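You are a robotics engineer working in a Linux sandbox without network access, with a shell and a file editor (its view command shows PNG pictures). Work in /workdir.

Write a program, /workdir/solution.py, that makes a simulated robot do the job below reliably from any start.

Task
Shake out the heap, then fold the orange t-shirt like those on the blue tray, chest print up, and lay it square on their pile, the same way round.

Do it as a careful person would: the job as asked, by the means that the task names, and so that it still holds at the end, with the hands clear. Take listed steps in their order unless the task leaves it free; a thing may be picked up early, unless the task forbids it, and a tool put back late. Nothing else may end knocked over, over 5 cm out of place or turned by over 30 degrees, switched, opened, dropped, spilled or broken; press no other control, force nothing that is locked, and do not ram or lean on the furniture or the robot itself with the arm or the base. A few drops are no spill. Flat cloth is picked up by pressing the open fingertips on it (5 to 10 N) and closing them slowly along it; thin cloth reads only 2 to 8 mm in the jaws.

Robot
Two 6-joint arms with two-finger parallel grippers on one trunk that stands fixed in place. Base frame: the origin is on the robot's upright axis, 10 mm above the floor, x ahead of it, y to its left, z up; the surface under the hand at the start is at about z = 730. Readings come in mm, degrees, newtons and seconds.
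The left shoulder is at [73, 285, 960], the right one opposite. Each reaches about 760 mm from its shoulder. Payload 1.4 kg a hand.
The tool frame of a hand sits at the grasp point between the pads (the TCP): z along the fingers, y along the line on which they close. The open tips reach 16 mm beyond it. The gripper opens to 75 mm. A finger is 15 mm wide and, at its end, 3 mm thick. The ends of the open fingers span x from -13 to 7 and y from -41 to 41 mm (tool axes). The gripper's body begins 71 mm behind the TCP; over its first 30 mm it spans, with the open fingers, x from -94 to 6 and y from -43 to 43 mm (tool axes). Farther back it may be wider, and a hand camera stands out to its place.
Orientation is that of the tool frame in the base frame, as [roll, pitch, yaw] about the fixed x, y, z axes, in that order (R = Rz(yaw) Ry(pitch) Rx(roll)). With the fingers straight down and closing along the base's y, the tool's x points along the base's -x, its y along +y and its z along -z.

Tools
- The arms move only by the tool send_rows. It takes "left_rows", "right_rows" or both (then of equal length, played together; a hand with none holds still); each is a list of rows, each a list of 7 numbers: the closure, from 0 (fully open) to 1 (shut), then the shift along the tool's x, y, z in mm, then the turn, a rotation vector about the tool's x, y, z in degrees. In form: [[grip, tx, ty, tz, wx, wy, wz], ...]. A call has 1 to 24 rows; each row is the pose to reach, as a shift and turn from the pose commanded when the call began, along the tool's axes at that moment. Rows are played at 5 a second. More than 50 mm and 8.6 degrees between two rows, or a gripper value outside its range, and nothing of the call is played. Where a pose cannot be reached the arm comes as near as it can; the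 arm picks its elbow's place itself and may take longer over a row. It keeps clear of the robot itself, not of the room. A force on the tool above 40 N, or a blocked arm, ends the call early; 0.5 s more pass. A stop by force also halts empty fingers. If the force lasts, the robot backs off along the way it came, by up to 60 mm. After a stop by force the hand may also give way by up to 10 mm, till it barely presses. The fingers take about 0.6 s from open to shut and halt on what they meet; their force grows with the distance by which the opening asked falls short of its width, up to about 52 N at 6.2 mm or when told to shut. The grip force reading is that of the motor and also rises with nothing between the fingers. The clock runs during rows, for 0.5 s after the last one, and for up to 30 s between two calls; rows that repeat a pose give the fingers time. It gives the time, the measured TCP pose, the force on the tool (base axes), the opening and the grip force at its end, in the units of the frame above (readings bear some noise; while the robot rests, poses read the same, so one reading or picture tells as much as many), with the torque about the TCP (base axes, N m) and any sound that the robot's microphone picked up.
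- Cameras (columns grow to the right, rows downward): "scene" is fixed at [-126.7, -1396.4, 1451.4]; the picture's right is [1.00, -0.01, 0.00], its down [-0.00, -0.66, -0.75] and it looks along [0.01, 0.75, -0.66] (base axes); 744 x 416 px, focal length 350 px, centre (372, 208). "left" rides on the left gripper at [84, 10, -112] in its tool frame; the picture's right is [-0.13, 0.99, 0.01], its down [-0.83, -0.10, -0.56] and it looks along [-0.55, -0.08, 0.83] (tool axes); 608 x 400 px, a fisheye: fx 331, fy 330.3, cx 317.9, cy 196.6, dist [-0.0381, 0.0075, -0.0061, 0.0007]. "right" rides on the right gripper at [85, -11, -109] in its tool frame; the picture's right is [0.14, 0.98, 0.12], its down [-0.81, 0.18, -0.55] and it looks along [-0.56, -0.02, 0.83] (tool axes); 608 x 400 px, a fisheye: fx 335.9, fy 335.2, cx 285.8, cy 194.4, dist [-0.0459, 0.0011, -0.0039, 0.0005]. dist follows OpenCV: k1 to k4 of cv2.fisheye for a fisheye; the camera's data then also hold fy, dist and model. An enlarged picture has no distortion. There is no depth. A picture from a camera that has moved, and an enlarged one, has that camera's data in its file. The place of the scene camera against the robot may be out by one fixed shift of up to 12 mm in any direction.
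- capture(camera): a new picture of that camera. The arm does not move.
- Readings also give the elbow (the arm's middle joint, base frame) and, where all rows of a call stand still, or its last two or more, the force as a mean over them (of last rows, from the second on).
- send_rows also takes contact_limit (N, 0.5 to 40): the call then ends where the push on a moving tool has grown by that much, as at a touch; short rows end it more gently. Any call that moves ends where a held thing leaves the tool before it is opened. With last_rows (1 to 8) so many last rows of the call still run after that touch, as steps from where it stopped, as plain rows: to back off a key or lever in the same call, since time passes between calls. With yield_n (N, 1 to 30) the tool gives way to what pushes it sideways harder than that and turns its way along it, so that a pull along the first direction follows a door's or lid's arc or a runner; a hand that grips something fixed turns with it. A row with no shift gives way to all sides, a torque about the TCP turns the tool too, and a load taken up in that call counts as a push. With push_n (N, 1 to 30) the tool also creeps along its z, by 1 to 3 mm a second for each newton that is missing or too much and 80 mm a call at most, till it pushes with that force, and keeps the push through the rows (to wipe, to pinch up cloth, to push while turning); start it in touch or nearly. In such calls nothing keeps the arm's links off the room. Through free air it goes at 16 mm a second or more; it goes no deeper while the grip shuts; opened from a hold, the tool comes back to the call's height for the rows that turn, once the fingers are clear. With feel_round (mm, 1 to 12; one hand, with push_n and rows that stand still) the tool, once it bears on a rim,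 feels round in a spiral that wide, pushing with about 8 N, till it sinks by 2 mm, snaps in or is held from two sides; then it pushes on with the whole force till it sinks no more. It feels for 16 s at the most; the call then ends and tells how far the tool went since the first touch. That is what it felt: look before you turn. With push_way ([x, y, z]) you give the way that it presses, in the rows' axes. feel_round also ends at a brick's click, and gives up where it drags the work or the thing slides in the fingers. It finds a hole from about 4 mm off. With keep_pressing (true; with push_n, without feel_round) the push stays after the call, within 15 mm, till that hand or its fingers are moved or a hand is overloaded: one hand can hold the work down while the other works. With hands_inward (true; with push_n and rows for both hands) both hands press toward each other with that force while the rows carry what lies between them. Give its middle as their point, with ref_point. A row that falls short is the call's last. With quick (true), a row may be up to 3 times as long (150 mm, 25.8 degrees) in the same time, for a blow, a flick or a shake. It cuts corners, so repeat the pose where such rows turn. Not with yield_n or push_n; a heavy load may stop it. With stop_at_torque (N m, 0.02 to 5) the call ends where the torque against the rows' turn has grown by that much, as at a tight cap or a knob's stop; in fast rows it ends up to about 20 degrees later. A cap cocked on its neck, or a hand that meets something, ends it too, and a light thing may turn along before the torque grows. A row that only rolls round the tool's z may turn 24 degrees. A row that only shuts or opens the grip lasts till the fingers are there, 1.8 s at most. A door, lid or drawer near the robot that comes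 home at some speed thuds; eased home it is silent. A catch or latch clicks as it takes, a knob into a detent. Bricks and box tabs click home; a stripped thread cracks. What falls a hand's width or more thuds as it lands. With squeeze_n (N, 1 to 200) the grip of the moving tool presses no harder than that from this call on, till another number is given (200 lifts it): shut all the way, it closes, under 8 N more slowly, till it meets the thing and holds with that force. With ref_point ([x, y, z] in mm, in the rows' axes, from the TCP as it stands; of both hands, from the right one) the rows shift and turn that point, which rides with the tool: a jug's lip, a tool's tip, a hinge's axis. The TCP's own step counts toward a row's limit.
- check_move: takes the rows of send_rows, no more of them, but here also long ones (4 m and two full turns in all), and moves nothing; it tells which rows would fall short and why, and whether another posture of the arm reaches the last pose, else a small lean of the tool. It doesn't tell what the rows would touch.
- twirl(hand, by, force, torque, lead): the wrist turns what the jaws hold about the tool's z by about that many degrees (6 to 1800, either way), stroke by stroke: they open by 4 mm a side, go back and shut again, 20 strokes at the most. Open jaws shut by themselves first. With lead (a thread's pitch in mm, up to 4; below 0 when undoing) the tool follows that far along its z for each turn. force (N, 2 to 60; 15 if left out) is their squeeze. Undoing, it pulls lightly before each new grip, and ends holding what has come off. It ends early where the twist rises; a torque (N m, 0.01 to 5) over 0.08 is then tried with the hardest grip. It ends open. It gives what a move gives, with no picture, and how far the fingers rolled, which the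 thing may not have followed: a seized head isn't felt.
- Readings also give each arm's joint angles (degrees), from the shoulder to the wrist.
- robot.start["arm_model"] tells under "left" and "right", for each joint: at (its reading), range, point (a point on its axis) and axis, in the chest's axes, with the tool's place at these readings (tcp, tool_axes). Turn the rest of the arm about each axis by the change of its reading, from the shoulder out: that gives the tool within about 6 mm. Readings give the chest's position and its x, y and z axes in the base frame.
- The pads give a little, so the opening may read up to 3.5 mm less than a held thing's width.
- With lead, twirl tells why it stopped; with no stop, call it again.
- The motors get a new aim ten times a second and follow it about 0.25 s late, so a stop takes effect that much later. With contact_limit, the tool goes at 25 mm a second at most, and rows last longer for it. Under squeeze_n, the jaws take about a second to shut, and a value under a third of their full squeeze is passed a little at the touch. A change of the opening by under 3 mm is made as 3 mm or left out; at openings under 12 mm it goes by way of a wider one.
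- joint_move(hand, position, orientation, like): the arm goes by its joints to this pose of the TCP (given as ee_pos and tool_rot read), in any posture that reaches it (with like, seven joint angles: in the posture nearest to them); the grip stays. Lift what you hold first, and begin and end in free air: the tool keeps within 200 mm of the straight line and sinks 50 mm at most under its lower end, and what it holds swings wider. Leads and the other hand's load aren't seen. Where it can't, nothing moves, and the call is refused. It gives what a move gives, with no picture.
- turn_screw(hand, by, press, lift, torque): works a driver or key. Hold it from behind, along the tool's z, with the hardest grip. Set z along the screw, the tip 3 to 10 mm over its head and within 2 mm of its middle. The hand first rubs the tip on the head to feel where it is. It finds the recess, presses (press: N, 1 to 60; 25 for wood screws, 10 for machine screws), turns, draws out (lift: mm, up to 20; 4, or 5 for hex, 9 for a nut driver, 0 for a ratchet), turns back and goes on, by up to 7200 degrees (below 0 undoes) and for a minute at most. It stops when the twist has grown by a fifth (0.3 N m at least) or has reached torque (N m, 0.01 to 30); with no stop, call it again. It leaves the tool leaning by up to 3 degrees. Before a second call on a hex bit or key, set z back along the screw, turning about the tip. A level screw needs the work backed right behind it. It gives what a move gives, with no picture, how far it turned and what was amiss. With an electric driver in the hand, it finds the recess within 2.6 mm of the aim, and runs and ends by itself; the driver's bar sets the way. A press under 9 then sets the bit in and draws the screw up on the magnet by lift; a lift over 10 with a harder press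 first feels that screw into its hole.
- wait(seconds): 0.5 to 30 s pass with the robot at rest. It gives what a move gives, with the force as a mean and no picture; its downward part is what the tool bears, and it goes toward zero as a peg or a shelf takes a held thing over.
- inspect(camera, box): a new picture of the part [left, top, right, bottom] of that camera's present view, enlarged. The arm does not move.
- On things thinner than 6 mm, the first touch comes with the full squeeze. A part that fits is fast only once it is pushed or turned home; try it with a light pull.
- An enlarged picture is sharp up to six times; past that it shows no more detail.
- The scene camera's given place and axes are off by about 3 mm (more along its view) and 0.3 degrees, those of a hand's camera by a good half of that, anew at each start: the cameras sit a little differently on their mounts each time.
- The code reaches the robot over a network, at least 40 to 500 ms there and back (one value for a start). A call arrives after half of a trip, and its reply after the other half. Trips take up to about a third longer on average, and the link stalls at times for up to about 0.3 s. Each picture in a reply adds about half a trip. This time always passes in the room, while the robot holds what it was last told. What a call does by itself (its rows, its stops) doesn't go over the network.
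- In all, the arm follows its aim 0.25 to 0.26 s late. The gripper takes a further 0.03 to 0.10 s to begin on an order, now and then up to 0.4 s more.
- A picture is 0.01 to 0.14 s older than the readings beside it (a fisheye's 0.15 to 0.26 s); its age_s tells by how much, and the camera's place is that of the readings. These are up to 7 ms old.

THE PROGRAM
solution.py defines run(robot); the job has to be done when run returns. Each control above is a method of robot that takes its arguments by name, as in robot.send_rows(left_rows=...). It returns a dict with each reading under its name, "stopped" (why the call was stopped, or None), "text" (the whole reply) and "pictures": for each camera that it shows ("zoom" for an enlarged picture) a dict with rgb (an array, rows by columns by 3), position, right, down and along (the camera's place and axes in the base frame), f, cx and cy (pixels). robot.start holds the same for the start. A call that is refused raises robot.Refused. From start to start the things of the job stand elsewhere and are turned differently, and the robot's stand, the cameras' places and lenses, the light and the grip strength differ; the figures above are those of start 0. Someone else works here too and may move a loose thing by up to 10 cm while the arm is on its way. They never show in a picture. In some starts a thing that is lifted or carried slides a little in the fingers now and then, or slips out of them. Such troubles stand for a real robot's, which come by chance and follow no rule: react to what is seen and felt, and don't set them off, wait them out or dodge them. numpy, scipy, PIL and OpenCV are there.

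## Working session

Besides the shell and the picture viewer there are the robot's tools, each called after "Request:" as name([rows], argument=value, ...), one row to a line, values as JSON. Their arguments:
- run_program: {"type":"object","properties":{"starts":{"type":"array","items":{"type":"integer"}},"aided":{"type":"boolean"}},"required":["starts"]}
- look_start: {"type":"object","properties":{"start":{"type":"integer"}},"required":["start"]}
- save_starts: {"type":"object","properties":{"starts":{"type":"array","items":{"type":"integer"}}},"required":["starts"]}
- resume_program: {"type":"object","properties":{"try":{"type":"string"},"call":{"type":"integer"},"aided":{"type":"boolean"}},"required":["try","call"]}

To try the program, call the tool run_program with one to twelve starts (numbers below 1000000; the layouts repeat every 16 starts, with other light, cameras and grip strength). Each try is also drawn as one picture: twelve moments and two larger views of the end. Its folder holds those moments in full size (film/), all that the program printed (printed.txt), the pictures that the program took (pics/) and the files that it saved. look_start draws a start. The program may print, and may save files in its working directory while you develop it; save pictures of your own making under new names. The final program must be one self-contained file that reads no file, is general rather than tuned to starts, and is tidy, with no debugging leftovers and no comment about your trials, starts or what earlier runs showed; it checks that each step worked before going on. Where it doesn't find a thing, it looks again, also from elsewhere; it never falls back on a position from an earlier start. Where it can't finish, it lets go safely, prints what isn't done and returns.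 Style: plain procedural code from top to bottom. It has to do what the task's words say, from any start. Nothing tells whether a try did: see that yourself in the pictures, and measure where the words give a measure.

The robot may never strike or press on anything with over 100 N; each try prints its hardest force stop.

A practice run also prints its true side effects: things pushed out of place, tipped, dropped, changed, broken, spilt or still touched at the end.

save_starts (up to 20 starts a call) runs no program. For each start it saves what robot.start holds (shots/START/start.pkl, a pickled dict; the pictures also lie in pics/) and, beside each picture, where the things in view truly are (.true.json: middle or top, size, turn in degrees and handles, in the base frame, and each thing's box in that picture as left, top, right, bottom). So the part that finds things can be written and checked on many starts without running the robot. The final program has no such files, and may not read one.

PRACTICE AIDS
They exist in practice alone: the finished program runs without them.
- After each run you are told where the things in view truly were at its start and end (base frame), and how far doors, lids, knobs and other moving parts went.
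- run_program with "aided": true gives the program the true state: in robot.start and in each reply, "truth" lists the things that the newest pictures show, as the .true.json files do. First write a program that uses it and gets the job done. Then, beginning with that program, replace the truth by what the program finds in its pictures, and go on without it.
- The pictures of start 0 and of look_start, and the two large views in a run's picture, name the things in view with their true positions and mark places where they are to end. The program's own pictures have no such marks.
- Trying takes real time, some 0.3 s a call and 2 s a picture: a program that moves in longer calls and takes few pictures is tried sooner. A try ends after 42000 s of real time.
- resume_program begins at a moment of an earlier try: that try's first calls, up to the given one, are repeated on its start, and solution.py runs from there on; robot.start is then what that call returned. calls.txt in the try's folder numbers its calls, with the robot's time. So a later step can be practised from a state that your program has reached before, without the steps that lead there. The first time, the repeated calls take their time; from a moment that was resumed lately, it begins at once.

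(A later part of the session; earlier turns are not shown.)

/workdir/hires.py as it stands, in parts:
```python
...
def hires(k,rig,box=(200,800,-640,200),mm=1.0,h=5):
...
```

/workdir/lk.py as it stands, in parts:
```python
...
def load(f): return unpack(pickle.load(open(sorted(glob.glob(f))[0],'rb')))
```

```bash
cd /workdir; ls runs/006_start0 runs/006_start0/film; cat lk.py show.py hires.py fake.py mont.py build.sh
```

```text
runs/006_start0:
calls.txt
film
film.png
k00_rig.pkl
k01_heap.pkl
k02_snap_s1.pkl
k03_s1.pkl
k04_snap_s2.pkl
k05_s2.pkl
k06_snap_d3_taut.pkl
k07_snap_d3_laid.pkl
k08_d3.pkl
k09_snap_a4_taut.pkl
k10_snap_a4_laid.pkl
log.txt
pics
printed.txt
solution.py

runs/006_start0/film:
00_0s.png
01_10s.png
02_25s.png
03_39s.png
04_45s.png
05_59s.png
06_74s.png
07_85s.png
08_92s.png
09_105s.png
10_113s.png
11_120s.png
import pickle,cv2,numpy as np,glob
def unpack(o):
    if isinstance(o,dict): return {k:unpack(v) for k,v in o.items()}
    if isinstance(o,list): return [unpack(v) for v in o]
    if isinstance(o,tuple) and len(o)==3 and isinstance(o[0],str) and o[0]=='png': return cv2.imdecode(o[1],-1).astype(o[2])
    return o
def load(f): return unpack(pickle.load(open(sorted(glob.glob(f))[0],'rb')))
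import sys
from lk import *
from mont import mont
import solution as S
def draw(k,crop=True):
    im=k['rgb'][...,::-1].copy()
    t=k.get('truth',{}).get('orange t-shirt')
    if t:
        for p,c in zip(t['own_corners']+[t['neck']],[(255,0,0),(255,255,0),(0,255,0),(0,255,255),(255,0,255)]):cv2.circle(im,tuple(S.to_map(p[:2]).astype(int)),4,c,1)
    return im[30:470,240:690] if crop else im
if __name__=='__main__':
    ims=[]
    for pat in sys.argv[2:]:
        for f in sorted(glob.glob(pat)):
            k=load(f)
            if 'rgb' in k:
                im=draw(k);cv2.putText(im,f[5:-4],(30,14),0,.45,(0,255,255),1);ims.append(im)
    mont(ims,'v/m.jpg',int(sys.argv[1]),440,450)
from lk import *
import solution as S
def hires(k,rig,box=(200,800,-640,200),mm=1.0,h=5):
    X,Y=np.meshgrid(np.arange(box[1],box[0],-mm),np.arange(box[3],box[2],-mm),indexing='ij')
    P=np.dstack([X,Y,X*0+rig['table_z']+h]);rgb=np.zeros(X.shape+(3,),np.uint8);best=np.zeros(X.shape)
    for v,w in [(v,1) for v in k['views']]+[(v,1.3) for v in k['zooms']]:
        c=S.true_camera(v,rig['errors'][v['hand']]);px=S.project(c,P);f=S.sample(v['free'],px,0)>0
        worth=f*w*(1.3 if v['hand']=='right' else 1)*(c['position'][2]-P[...,2])/S.length(P-c['position']);m=worth>best
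        rgb[m]=S.sample(c['rgb'],px)[m];best=np.maximum(best,worth)
    return rgb[...,::-1].copy()
# kinematic stand-in for the robot: catches plain bugs
import pickle,numpy as np,os,sys
import solution as S
from scipy.spatial.transform import Rotation as Rot
class Refused(Exception):pass
class Fake:
    Refused=Refused
    def __init__(s,n):
        s.start=pickle.load(open(f'/workdir/shots/{n}/start.pkl','rb'));s.r=dict(s.start);s.r['text']='';s.r['stopped']=None
    def send_rows(s,quick=False,**kw):
        s.r=dict(s.r)
        for h in S.HANDS:
            rows=kw.get(h+'_rows')
            if not rows:continue
            assert len(rows)<=24
            p0,R0=S.read_pose(s.r,h);a=np.zeros(7)
            for r in np.array(rows):
                assert np.linalg.norm(r[1:4]-a[1:4])<=(150 if quick else 50),(r,a)
                assert np.degrees((Rot.from_rotvec(a[4:],degrees=True).inv()*Rot.from_rotvec(r[4:],degrees=True)).magnitude())<=(25.8 if quick else 8.6),(r,a)
                a=r
            s.r[h+'_ee_pos']=list(p0+R0@r[1:4]);s.r[h+'_tool_rot']=list(Rot.from_matrix(R0@Rot.from_rotvec(r[4:],degrees=True).as_matrix()).as_euler('xyz',degrees=True))
            s.r[h+'_grip_width']=max(3,75*(1-r[0]));n=len(rows)
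        s.r['clock']+=n*.2+.7
        return s.r
    def wait(s,seconds): return s.r
    def capture(s,camera):return {'pictures':{camera:s.start['pictures'][camera]}}
    def inspect(s,camera,box):return {'pictures':{'zoom':s.start['pictures'][camera]}}
import sys,cv2,numpy as np,glob,os
def mont(files,out,cols=3,h=400,w=608):
    ims=[]
    for f in files:
        im=cv2.imread(f) if isinstance(f,str) else f
        s=min(h/im.shape[0],w/im.shape[1])
        im=cv2.resize(im,(int(im.shape[1]*s),int(im.shape[0]*s)),interpolation=cv2.INTER_AREA)
        o=np.zeros((h,w,3),np.uint8); o[:im.shape[0],:im.shape[1]]=im
        if isinstance(f,str):
            p=f.split('/'); lab=(p[1].split('start')[-1]+':' if p[0]=='runs' else '')+os.path.basename(f)[:-4]
            cv2.putText(o,lab,(3,14),0,.5,(0,0,0),3);cv2.putText(o,lab,(3,14),0,.5,(0,255,255),1)
        ims.append(o)
    while len(ims)%cols: ims.append(np.zeros((h,w,3),np.uint8))
    cv2.imwrite(out,np.vstack([np.hstack(ims[i:i+cols]) for i in range(0,len(ims),cols)]),[1,90])
if __name__=='__main__':
    cols,w,h=map(int,sys.argv[2].split(','))
    mont(sys.argv[3:],sys.argv[1],cols,h,w)
#!/bin/bash
# build.sh parts... -> solution.py
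cd /workdir; cat "$@" > solution.py; python3 -m py_compile solution.py
```

View /workdir/start0/pics/000_scene.png

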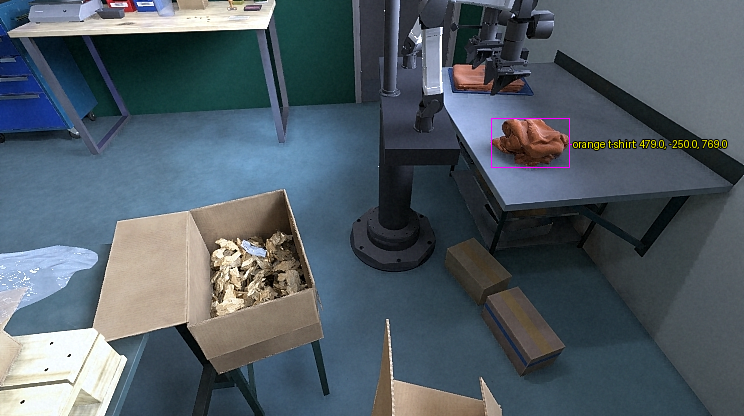

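```bash
cd /workdir && export OMP_NUM_THREADS=1 && ls runs/006_start*/k* | tr '\n' ' '; python3 show.py 4 'runs/006_start0/k*' 'runs/006_start1/k*' 'runs/006_start2/k*' 'runs/006_start6/k*'
```

```text
runs/006_start0/k00_rig.pkl runs/006_start0/k01_heap.pkl runs/006_start0/k02_snap_s1.pkl runs/006_start0/k03_s1.pkl runs/006_start0/k04_snap_s2.pkl runs/006_start0/k05_s2.pkl runs/006_start0/k06_snap_d3_taut.pkl runs/006_start0/k07_snap_d3_laid.pkl runs/006_start0/k08_d3.pkl runs/006_start0/k09_snap_a4_taut.pkl runs/006_start0/k10_snap_a4_laid.pkl runs/006_start1/k00_rig.pkl runs/006_start1/k01_heap.pkl runs/006_start1/k02_snap_s1.pkl runs/006_start1/k03_s1.pkl runs/006_start1/k04_snap_s2.pkl runs/006_start1/k05_s2.pkl runs/006_start1/k06_snap_d3_taut.pkl runs/006_start1/k07_snap_d3_laid.pkl runs/006_start1/k08_d3.pkl runs/006_start2/k00_rig.pkl runs/006_start2/k01_heap.pkl runs/006_start4/k00_rig.pkl runs/006_start4/k01_pile.pkl runs/006_start4/k02_snap_p1_pinched.pkl runs/006_start4/k03_snap_p1_up.pkl runs/006_start4/k04_snap_p1_down.pkl runs/006_start4/k05_p1.pkl runs/006_start4/k06_snap_p2_up.pkl runs/006_start4/k07_p2.pkl runs/006_start4/k08_snap_p3_up.pkl runs/006_start4/k09_p3.pkl runs/006_start6/k00_rig.pkl runs/006_start6/k01_heap.pkl runs/006_start6/k02_snap_s1.pkl runs/006_start6/k03_s1.pkl runs/006_start7/k00_rig.pkl runs/006_start7/k01_pile.pkl runs/006_start7/k02_snap_p1_pinched.pkl 
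```

View /workdir/v/m.jpg

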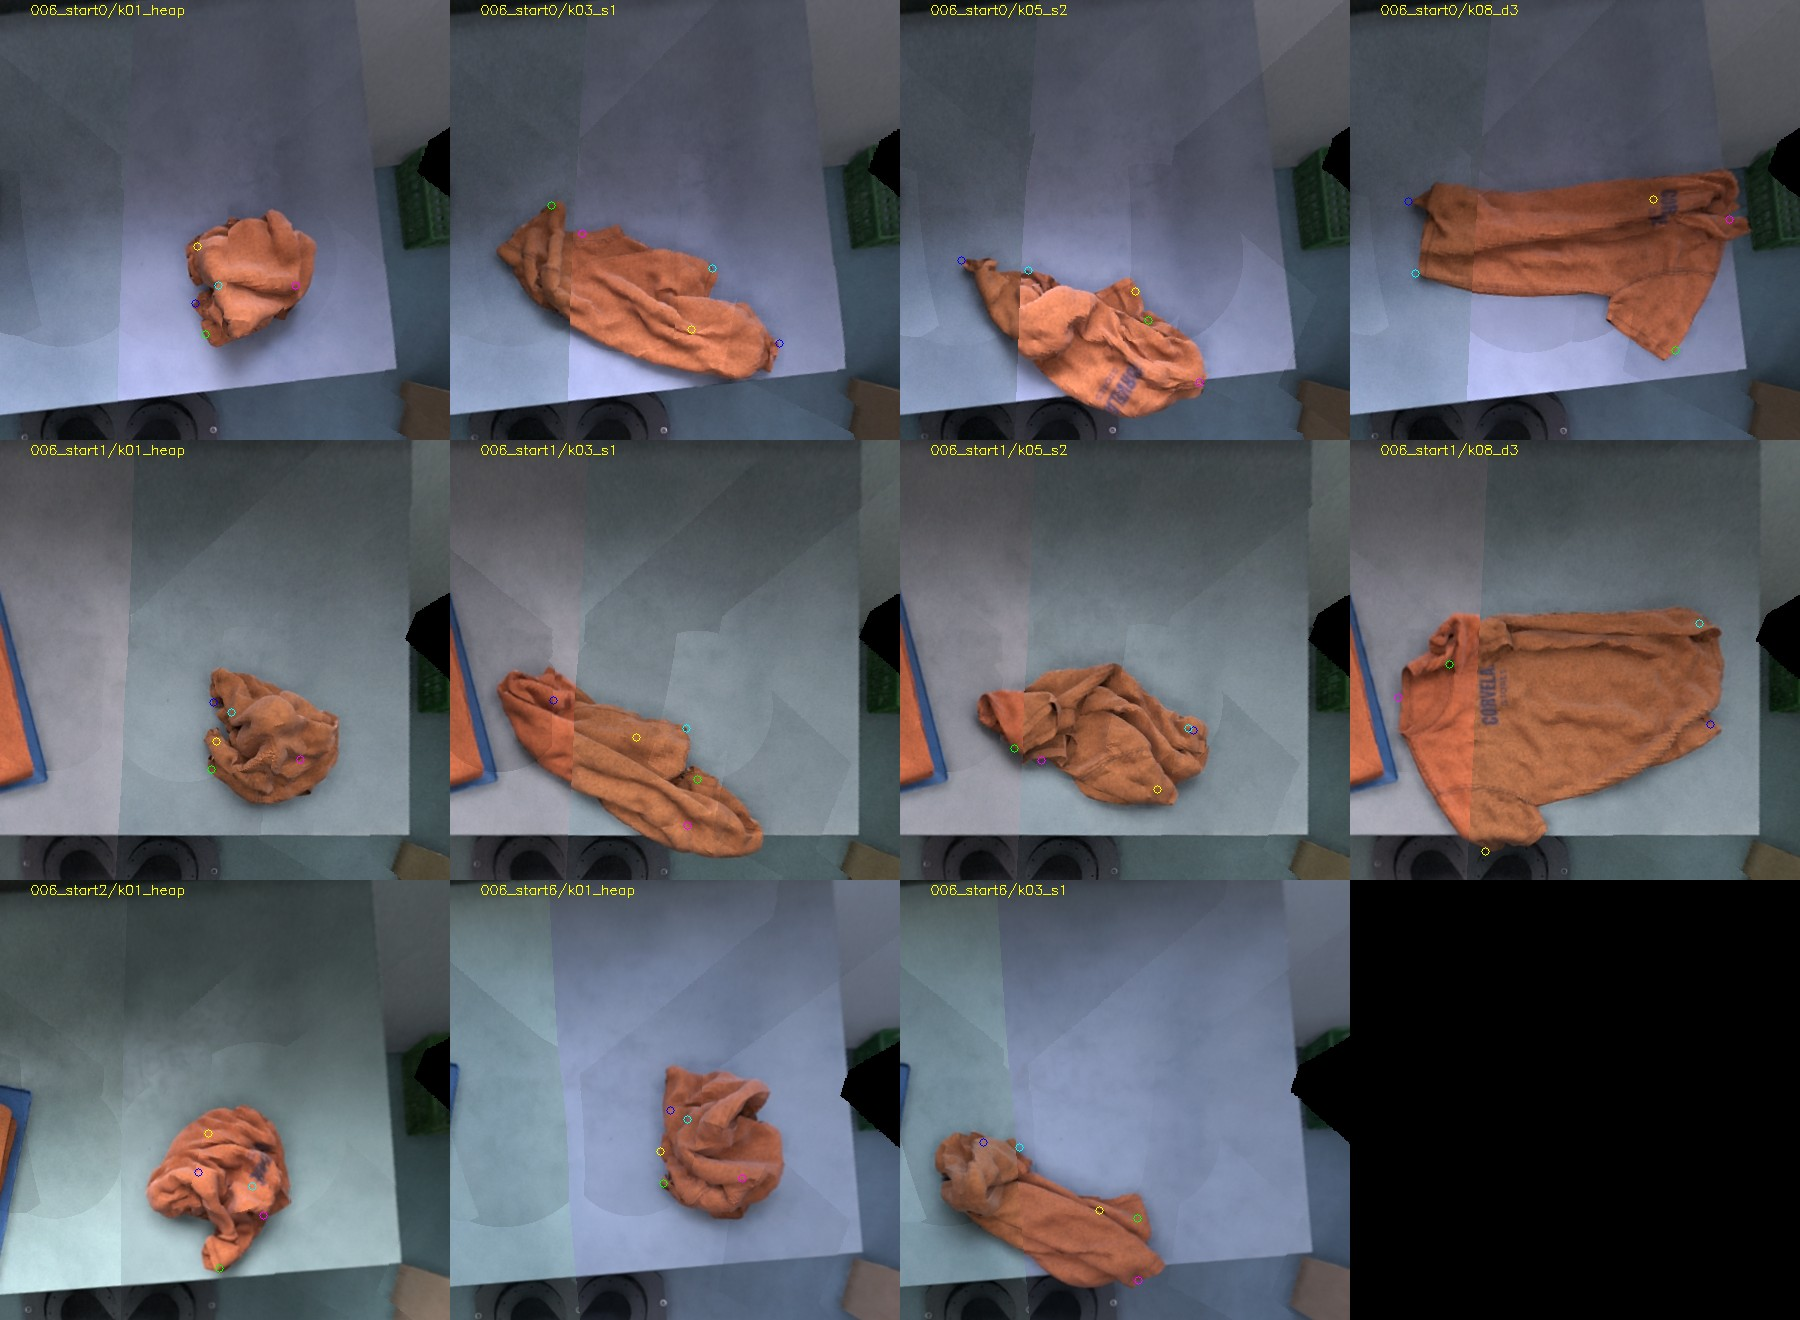

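```bash
cd /workdir && export OMP_NUM_THREADS=1 && cat chain.py && cat > /tmp/a.py <<'E'
from hires import *
ims=[]
for n,t in ((1,'k08*'),(0,'k08*')):
    k=load(f'runs/006_start{n}/{t}');rig=load(f'runs/006_start{n}/k00*')
    ims.append(hires(k,rig,box=(150,760,-640,220)))
k=load(f'runs/006_start4/k01*');rig=load(f'runs/006_start4/k00*')
p=hires(k,rig,box=(150,760,-140,720))
k=load(f'runs/006_start0/k10*');s=cv2.resize(k['pics'][0]['rgb'][0:264,372:,::-1],(860,610),interpolation=cv2.INTER_CUBIC)
cv2.imwrite('v/m.jpg',np.vstack([np.hstack(ims),np.hstack([p,s])]),[1,92])
print(rig.keys(), rig['reply'].keys()); print(rig['reply']['text'])
E
python3 /tmp/a.py; grep -v TEXT runs/006_start0/log.txt | cut -c1-230 | sed -n 12,80p
```

```text
import numpy as np
def sim(W,L,drag=1.3,mu=0.5,N=12,T=None,floor=lambda x:0*x,damp=0.3,rec=None):
    # W [B,rows,2] mm, first row = rest position. returns chain at end [B,N+1,2]
    B=len(W);dt=0.002;l=L/N
    X=W[:,:1]-np.arange(N+1)[None,:,None]*np.array([0,l])
    ex=np.maximum(-X[...,1],0);X[...,0]+=ex;X[...,1]+=ex
    V=np.zeros_like(X);h=W[:,0].copy();hv=np.zeros_like(h);w=np.r_[0,np.ones(N-1),2][None,:,None]
    for s in range(int((T or (W.shape[1]-1)*.2+.3)/dt)):
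        u=min(s*dt/.2,W.shape[1]-1.0001);i=int(u);aim=W[:,i]+(W[:,i+1]-W[:,i])*(u-i)
        hv+=dt*(15**2*(aim-h)-2*.8*15*hv);h=h+dt*hv
        t=np.gradient(X,axis=1);t/=np.linalg.norm(t,axis=-1,keepdims=True)+1e-9;n=t[...,::-1]*[1,-1];vn=(V*n).sum(-1,keepdims=True)
        V+=dt*(np.array([0,-9810])-drag*1e-3*abs(vn)*vn*n-damp*V)
        P=X+dt*V;P[:,0]=h
        for it in range(2):
          for a in (0,1):
            A=P[:,a:-1:2];Bq=P[:,a+1::2];d=Bq-A;r=np.linalg.norm(d,axis=-1,keepdims=True);wa=w[:,a:-1:2];wb=w[:,a+1::2]
            c=d*(1-l/r)/(wa+wb);A+=wa*c;Bq-=wb*c
        pen=np.maximum(floor(P[...,0])-P[...,1],0);P[...,1]+=pen;dx=P[...,0]-X[...,0];P[...,0]-=np.clip(dx,-mu*pen,mu*pen)
        V=(P-X)/dt;X=P
        if rec is not None and s%50==0:rec.append(X.copy())
    return X
dict_keys(['reply', 'aim', 'errors', 'room', 'table', 'tray', 'table_z', 'table_yaw', 'fit']) dict_keys(['stopped', 'text', 'clock', 'left_ee_pos', 'left_tool_rot', 'left_ft_force', 'left_torque', 'left_grip_width', 'left_grasp_force', 'left_joint angles', 'left_elbow', 'right_ee_pos', 'right_tool_rot', 'right_ft_force', 'right_torque', 'right_grip_width', 'right_grasp_force', 'right_joint angles', 'right_elbow', "left joints allow a turn about the tool's z of", "right joints allow a turn about the tool's z of", 'chest position', 'chest axes', 'truth', 'pictures'])
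clock: 19.5
left_ee_pos: [386.0, 202.7, 1196.7]
left_tool_rot: [-152.7, -22.2, -90.8]
left_ft_force: [-1.9, -0.2, -3.4]
left_torque: [0.0, -0.05, 0.03]
left_grip_width: 0.0
left_grasp_force: 40.8
left_joint angles: [0.0, -0.3, 0.0, 65.3, 86.1, 69.9, 99.8]
left_elbow: [78.9, 300.0, 1224.0]
right_ee_pos: [387.0, -200.1, 1195.4]
right_tool_rot: [152.5, -22.0, 90.8]
right_ft_force: [-1.3, 0.5, -1.9]
right_torque: [-0.02, 0.0, -0.02]
right_grip_width: 0.0
right_grasp_force: 41.1
right_joint angles: [0.7, -0.5, 0.0, 66.0, 85.3, 70.5, 100.5]
right_elbow: [78.1, -299.9, 1224.0]
left joints allow a turn about the tool's z of: [20.0, -10.0]
right joints allow a turn about the tool's z of: [10.0, -20.0]
chest position: [-0.2, -0.1, 960.0]
chest axes: [[1.0, 0.0, 0.0], [0.0, 1.0, 0.0], [0.0, 0.0, 1.0]]
[25.2 +4.6 w3/40] send_rows n3 Q  l: [ 443.5  269.8 1166.2] F[-2.4 -0.7 -3.4] g0.0/39.3 r: [ 443.6 -269.3 1170.2] F[ 0.9  0.6 -1.1] g0.0/34.2
[27.2 +2.0 w1/44] send_rows n3 Q  l: [ 431.8  207.8 1189.5] F[-3.7 -1.4 -4.8] g0.0/39.2 r: [ 434.2 -207.4 1190.4] F[0.2 0.9 1.7] g0.0/34.2
[29.2 +2.0 w1/49] send_rows n3 Q  l: [ 407.7  156.7 1233.1] F[-3.  -0.1 -3.6] g0.0/39.0 r: [ 409.6 -157.7 1232.9] F[ 4.1 -0.6  3.8] g0.0/34.4
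LOOK heap {'name': 'orange t-shirt', 'centre': [479.0, -250.0, 769.0], 'corners': [[432.0, -351.0, 739.0], [590.0, -295.0, 782.0], [542.0, -130.0, 739.0], [352.0, -186.0, 740.0]], 'top_z': 846.0, 'own_corners': [[434.0, -151.0, 73
STRIP s1 [ 373.  -197.7] 157.13336924441077 {'opening': 55} [36.  30.  26.8 23.9 18.4 19.4 23.2 37.5 41.  39.2 38.8 35.5 37.1 38.6 30.3 16.5 31.1 38.4 35.4 46.5 48.6 46.1 41.  38.7 36.5 37.6 41.  44.5 36.9]
[32.7 +3.5 w2/55] send_rows n8 Q  l: [ 310.6  327.  1203.8] F[0.9 0.1 0.9] g0.0/38.8 r: [ 346.1 -209.1  913.8] F[1.9 2.6 2.1] g55.1/0.1
[35.9 +3.2 w70/125] send_rows n13 Q  r: [ 371.2 -197.1  747. ] F[-0.4  0.1  4.8] g5.9/18.1
[39.2 +3.3 w81/206] send_rows n13 Q  r: [ 323.7 -472.8 1558.4] F[-0.5 -0.5 -0.4] g4.8/52.4
SNAP s1 [array([ 320.3,  321.8, 1194.9]), array([ 329.6, -469.8, 1565.7])] {'name': 'orange t-shirt', 'centre': [335.0, -487.0, 1206.0], 'corners': [[415.0, -555.0, 869.0], [432.0, -420.0, 1379.0], [265.0, -399.0, 977.0], [298.0, 
[43.3 +4.1 w65/278] send_rows n15 Q  r: [492.1  91.1 928.7] F[-2.4 -3.  -1.2] g4.8/51.4
[45.5 +2.2 w33/311] send_rows n7 Q  r: [ 470.8   68.6 1108.8] F[-0.7 -0.4 -0.7] g44.8/0.1
[48.1 +2.6 w2/313] send_rows n10 Q  l: [ 442.8  270.4 1164.7] F[-1.2  0.4  0. ] g0.0/38.8 r: [ 447.1 -268.4 1166.1] F[-2.8 -0.5 -4.5] g0.0/39.8
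[50.1 +2.0 w1/318] send_rows n3 Q  l: [ 431.8  207.7 1186.9] F[0.5 0.2 0.7] g0.0/39.1 r: [ 431.7 -208.  1188.5] F[1.  0.4 0.3] g0.0/40.4
[52.1 +2.0 w1/322] send_rows n3 Q  l: [ 406.3  157.2 1230.5] F[-0.1  0.1 -1. ] g0.0/39.2 r: [ 407.8 -159.  1229.8] F[-3.7  2.1 -3.8] g0.0/40.1
LOOK s1 {'name': 'orange t-shirt', 'centre': [428.0, -137.0, 748.0], 'corners': [[354.0, -418.0, 732.0], [624.0, 59.0, 732.0], [537.0, 155.0, 736.0], [299.0, -396.0, 752.0]], 'top_z': 792.0, 'own_corners': [[354.0, -418.0, 732.0],
STRIP s2 [ 342.5 -384.1] -94.83719351757533 {'opening': 55} [29.3 30.5 31.  30.1 18.4 30.5 37.2 26.5 16.6 18.5 14.4 16.7 18.5 26.7 40.2 25.6 43.2 29.9 19.5 12.2 11.  14.3 22.1 29.9 37.5 42.  45.9 17.5 37.5 46.5 45.7 42.8]
[55.4 +3.3 w2/328] send_rows n7 Q  l: [ 315.1  327.8 1205.7] F[ 0.4 -0.2  1.2] g0.0/38.8 r: [ 320.8 -376.5  921. ] F[4.2 0.4 0.5] g55.1/0.0
[58.6 +3.2 w45/373] send_rows n13 Q  r: [ 340.7 -380.3  749.5] F[-1.   1.6  7.7] g8.1/19.0
[62.4 +3.8 w67/440] send_rows n13 Q  r: [ 338.7 -465.1 1549.8] F[-1.   1.  -5.9] g7.8/15.3
SNAP s2 [array([ 324.7,  322.9, 1196.9]), array([ 341. , -472.9, 1560.6])] {'name': 'orange t-shirt', 'centre': [354.0, -452.0, 1174.0], 'corners': [[408.0, -533.0, 1064.0], [447.0, -430.0, 1038.0], [287.0, -368.0, 897.0], [281.0,
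[67.0 +4.6 w75/520] send_rows n18 Q  r: [488.1  82.  767.6] F[-3.8 -5.   0.9] g7.0/13.2
[69.1 +2.1 w28/549] send_rows n7 Q  r: [474.3  68.1 940.2] F[-0.4 -1.5 -1.8] g45.1/0.0
[71.5 +2.4 w2/551] send_rows n9 Q  l: [ 442.4  273.1 1169. ] F[-1.   0.1 -0.9] g0.0/39.3 r: [ 446.  -270.  1164.8] F[3.3 0.7 3.2] g0.0/39.7
[73.5 +2.0 w1/556] send_rows n3 Q  l: [ 432.2  209.7 1190. ] F[-0.3  0.4  0.3] g0.0/39.4 r: [ 432.6 -205.4 1184.4] F[ 1.4 -0.6  1.4] g0.0/40.3
[75.5 +2.0 w1/561] send_rows n3 Q  l: [ 408.6  157.8 1229.6] F[0.7 0.4 1.1] g0.0/38.2 r: [ 408.2 -154.2 1229.4] F[-2.5 -0.5 -2.6] g0.0/40.4
LOOK s2 {'name': 'orange t-shirt', 'centre': [368.0, -142.0, 754.0], 'corners': [[295.0, -376.0, 741.0], [520.0, 118.0, 738.0], [508.0, 123.0, 744.0], [213.0, -227.0, 739.0]], 'top_z': 829.0, 'own_corners': [[520.0, 118.0, 738.0],
TWO d3 [[ 499.2   87.1  732.3]
 [ 302.  -344.6  732.3]] [np.float64(56.02413559135777), np.float64(-122.29435745930685)] out {'opening': 55} [21.7 24.6 19.5 15.6 12.4 12.5 25.5 32.4 19.7 12.1 18.5 14.3 15.6 15.7 15.7 15.7]
[79.7 +4.2 w3/568] send_rows n11 Q  l: [471.4  97.  921. ] F[0.2 0.4 1.2] g54.8/0.2 r: [ 271.8 -343.7  914.6] F[ 2.5 -0.8  1.4] g55.1/0.1
[82.9 +3.2 w41/609] send_rows n13 Q  l: [491.3  85.8 748.7] F[-3.3  3.5  5.9] g7.0/11.5 r: [ 295.1 -342.6  747.4] F[-3.   1.3 13.6] g3.3/52.1
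[85.1 +2.2 w37/645] send_rows n7 Q  l: [ 327.6   29.  1350.8] F[ 0.8 -3.6  4.7] g6.7/11.0 r: [ 332.1 -454.9 1350.2] F[ 1.1  1.2 -2.5] g3.3/52.3
  spread 474.6674609132257 474.18408470162996
[86.2 +1.1 w15/660] send_rows n2 Q  l: [ 328.3   74.7 1353.7] F[-0.1 -2.  -0.6] g6.7/11.0 r: [ 332.5 -496.  1351.1] F[-0.8  2.7 -5.9] g3.3/52.0
  spread 574.6674609132257 560.0527761919711
[87.4 +1.2 w21/682] send_rows n2   l: [ 332.8   99.8 1351.1] F[-0.1 -6.3  0.2] g7.4/14.9 r: [ 331.3 -515.6 1360.5] F[-0.4  7.9 -4.6] g3.3/51.4
  spread 674.6674609132257 604.0149530120788
SNAP d3_taut [array([ 344.8,   90.6, 1348.8]), array([ 338.7, -513.3, 1361.1])] {'name': 'orange t-shirt', 'centre': [333.0, -244.0, 1219.0], 'corners': [[334.0, -557.0, 1204.0], [357.0, 92.0, 1061.0], [284.0, 96.0, 1346.0], [326.
[27.6 27.6 27.6 27.6 27.6 45.6 25.3 45.6 25.1 14.9 14.9 15.7 20.3 37.7 49.7 59.6 66.1 65.2 56.7 30.5 50.5 49.9 49.1 46.3]
[92.0 +4.6 w62/755] send_rows n16 Q  l: [620.8  75.4 775.9] F[-0.2 -1.1  0.5] g6.7/11.7 r: [ 624.3 -500.6  765.3] F[-7.4  4.6  2. ] g3.3/51.9
SNAP d3_laid [array([629. ,  71.9, 762. ]), array([ 630.5, -500.4,  753.6])] {'name': 'orange t-shirt', 'centre': [571.0, -238.0, 747.0], 'corners': [[653.0, -512.0, 754.0], [655.0, 69.0, 780.0], [492.0, 111.0, 732.0], [322.0, -38
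[94.6 +2.6 w34/792] send_rows n7 Q  l: [599.4  92.7 939.9] F[ 3.2 -0.7  0.9] g44.8/0.0 r: [ 603.7 -500.2  936.8] F[ 0.7 -0.1 -2.2] g45.1/0.1
[97.1 +2.5 w4/796] send_rows n9 Q  l: [ 442.   268.9 1165.1] F[-2.2  0.3 -4.5] g0.0/33.9 r: [ 444.  -272.3 1162.6] F[-4.2  0.3 -4.6] g0.0/37.3
[99.1 +2.0 w1/801] send_rows n3 Q  l: [ 434.8  206.2 1189. ] F[-0.4 -0.3 -1.3] g0.0/33.8 r: [ 430.1 -207.6 1188.4] F[ 0.2 -0.5  0.9] g0.0/37.7
[101.0 +1.9 w1/805] send_rows n3 Q  l: [ 410.8  156.1 1230.6] F[-1.3 -0.2 -0.8] g0.0/34.1 r: [ 406.4 -157.8 1231.4] F[ 0.6 -0.7  0.6] g0.0/37.3
LOOK d3 {'name': 'orange t-shirt', 'centre': [574.0, -237.0, 745.0], 'corners': [[658.0, -513.0, 757.0], [662.0, 83.0, 747.0], [492.0, 111.0, 732.0], [322.0, -388.0, 732.0]], 'top_z': 784.0, 'own_corners': [[638.0, 123.0, 732.0], 
TWO a4 [[ 628.6   85.5  732.3]
 [ 351.9 -381.   732.3]] [np.float64(71.8207299812451), np.float64(-174.30156570766061)] fling {'opening': 55} [32.2 25.4 21.5 18.  12.  11.7 21.1 38.1 39.2 28.5 28.7 29.6 29.1 28.8 28.8 28.8]
[105.5 +4.5 w3/812] send_rows n12 Q  l: [604.   99.4 912.6] F[-8.4  1.  -0.3] g55.5/0.1 r: [ 324.9 -378.7  919.5] F[ 1.4 -0.3  1.2] g54.8/0.1
[108.7 +3.2 w34/846] send_rows n13 Q  l: [622.8  88.6 747.4] F[0.4 0.8 5.6] g6.7/9.2 r: [ 344.8 -384.4  744.3] F[-1.4 -0.6  6.4] g3.7/51.8
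[110.8 +2.1 w29/875] send_rows n7 Q  l: [ 334.1   64.7 1352.3] F[ 0.2  1.1 -7.4] g4.4/52.3 r: [ 332.6 -482.1 1347.4] F[-0.2  0.9 -4.1] g3.3/51.9
  spread 542.4495876127826 531.7286490019161
[111.9 +1.1 w14/889] send_rows n2 Q  l: [ 331.3  111.6 1351.2] F[-0.4 -2.1  1.2] g4.4/51.7 r: [ 332.4 -528.5 1345.7] F[-0.4  3.7 -5.2] g3.3/52.3
  spread 642.4495876127826 626.9504764299802
[113.1 +1.2 w15/905] send_rows n2 Q  l: [ 327.7  142.8 1347.9] F[-0.7 -5.  -5.3] g4.4/51.7 r: [ 334.3 -560.3 1353.6] F[-1.2  5.9 -3.7] g3.7/52.2
  spread 742.4495876127826 689.4284080078528
SNAP a4_taut [array([ 336.4,  131.4, 1344. ]), array([ 341.4, -557.9, 1354.1])] {'name': 'orange t-shirt', 'centre': [349.0, -201.0, 1205.0], 'corners': [[349.0, -572.0, 1341.0], [358.0, 165.0, 1352.0], [304.0, 143.0, 1344.0], [31
[28.  28.  28.  28.  28.  44.7 26.  44.7 26.1 17.5 12.5 12.5 11.7 28.  48.6 54.5 16.9 38.9 58.2 59.  37.5 21.8 11.3 15.4 19.7 25.1 33.5]
[118.3 +5.2 w68/982] send_rows n19 Q  l: [322.4 120.4 789.1] F[-0.1 -0.3  0.7] g4.1/51.9 r: [ 289.8 -540.1  757.5] F[ 0.  -0.2  2.2] g3.3/51.7
SNAP a4_laid [array([328.4, 114.8, 774.9]), array([ 299.3, -539.8,  749.2])] {'name': 'orange t-shirt', 'centre': [466.0, -198.0, 740.0], 'corners': [[704.0, -390.0, 744.0], [789.0, -61.0, 743.0], [342.0, 160.0, 753.0], [278.0, -5
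[119.7 +1.4 w14/999] send_rows n7 Q  l: [321.9 127.3 787.7] F[-0.5  0.6 -0.3] g44.8/0.1 r: [ 289.9 -548.2  763.6] F[-0.2 -0.5 -2.4] g44.8/0.1
Traceback (most recent call last):
  File "solution.py", line 869, in run
    (pile_lane if n in (4, 7) else heap_lane)(rig, n)
    ~~~~~~~~~~~~~~~~~~~~~~~~~~~~~~~~~~~~~~~~~^^^^^^^^
  File "solution.py", line 778, in heap_lane
    two_hands(rig, np.array([a, c]), [ra, rc], "fling" if n in (0, 1) else "out", "a4", **how)
    ~~~~~~~~~^^^^^^^^^^^^^^^^^^^^^^^^^^^^^^^^^^^^^^^^^^^^^^^^^^^^^^^^^^^^^^^^^^^^^^^^^^^^^^^^^
  File "solution.py", line 758, in two_hands
    let_go(rig, plan)
```

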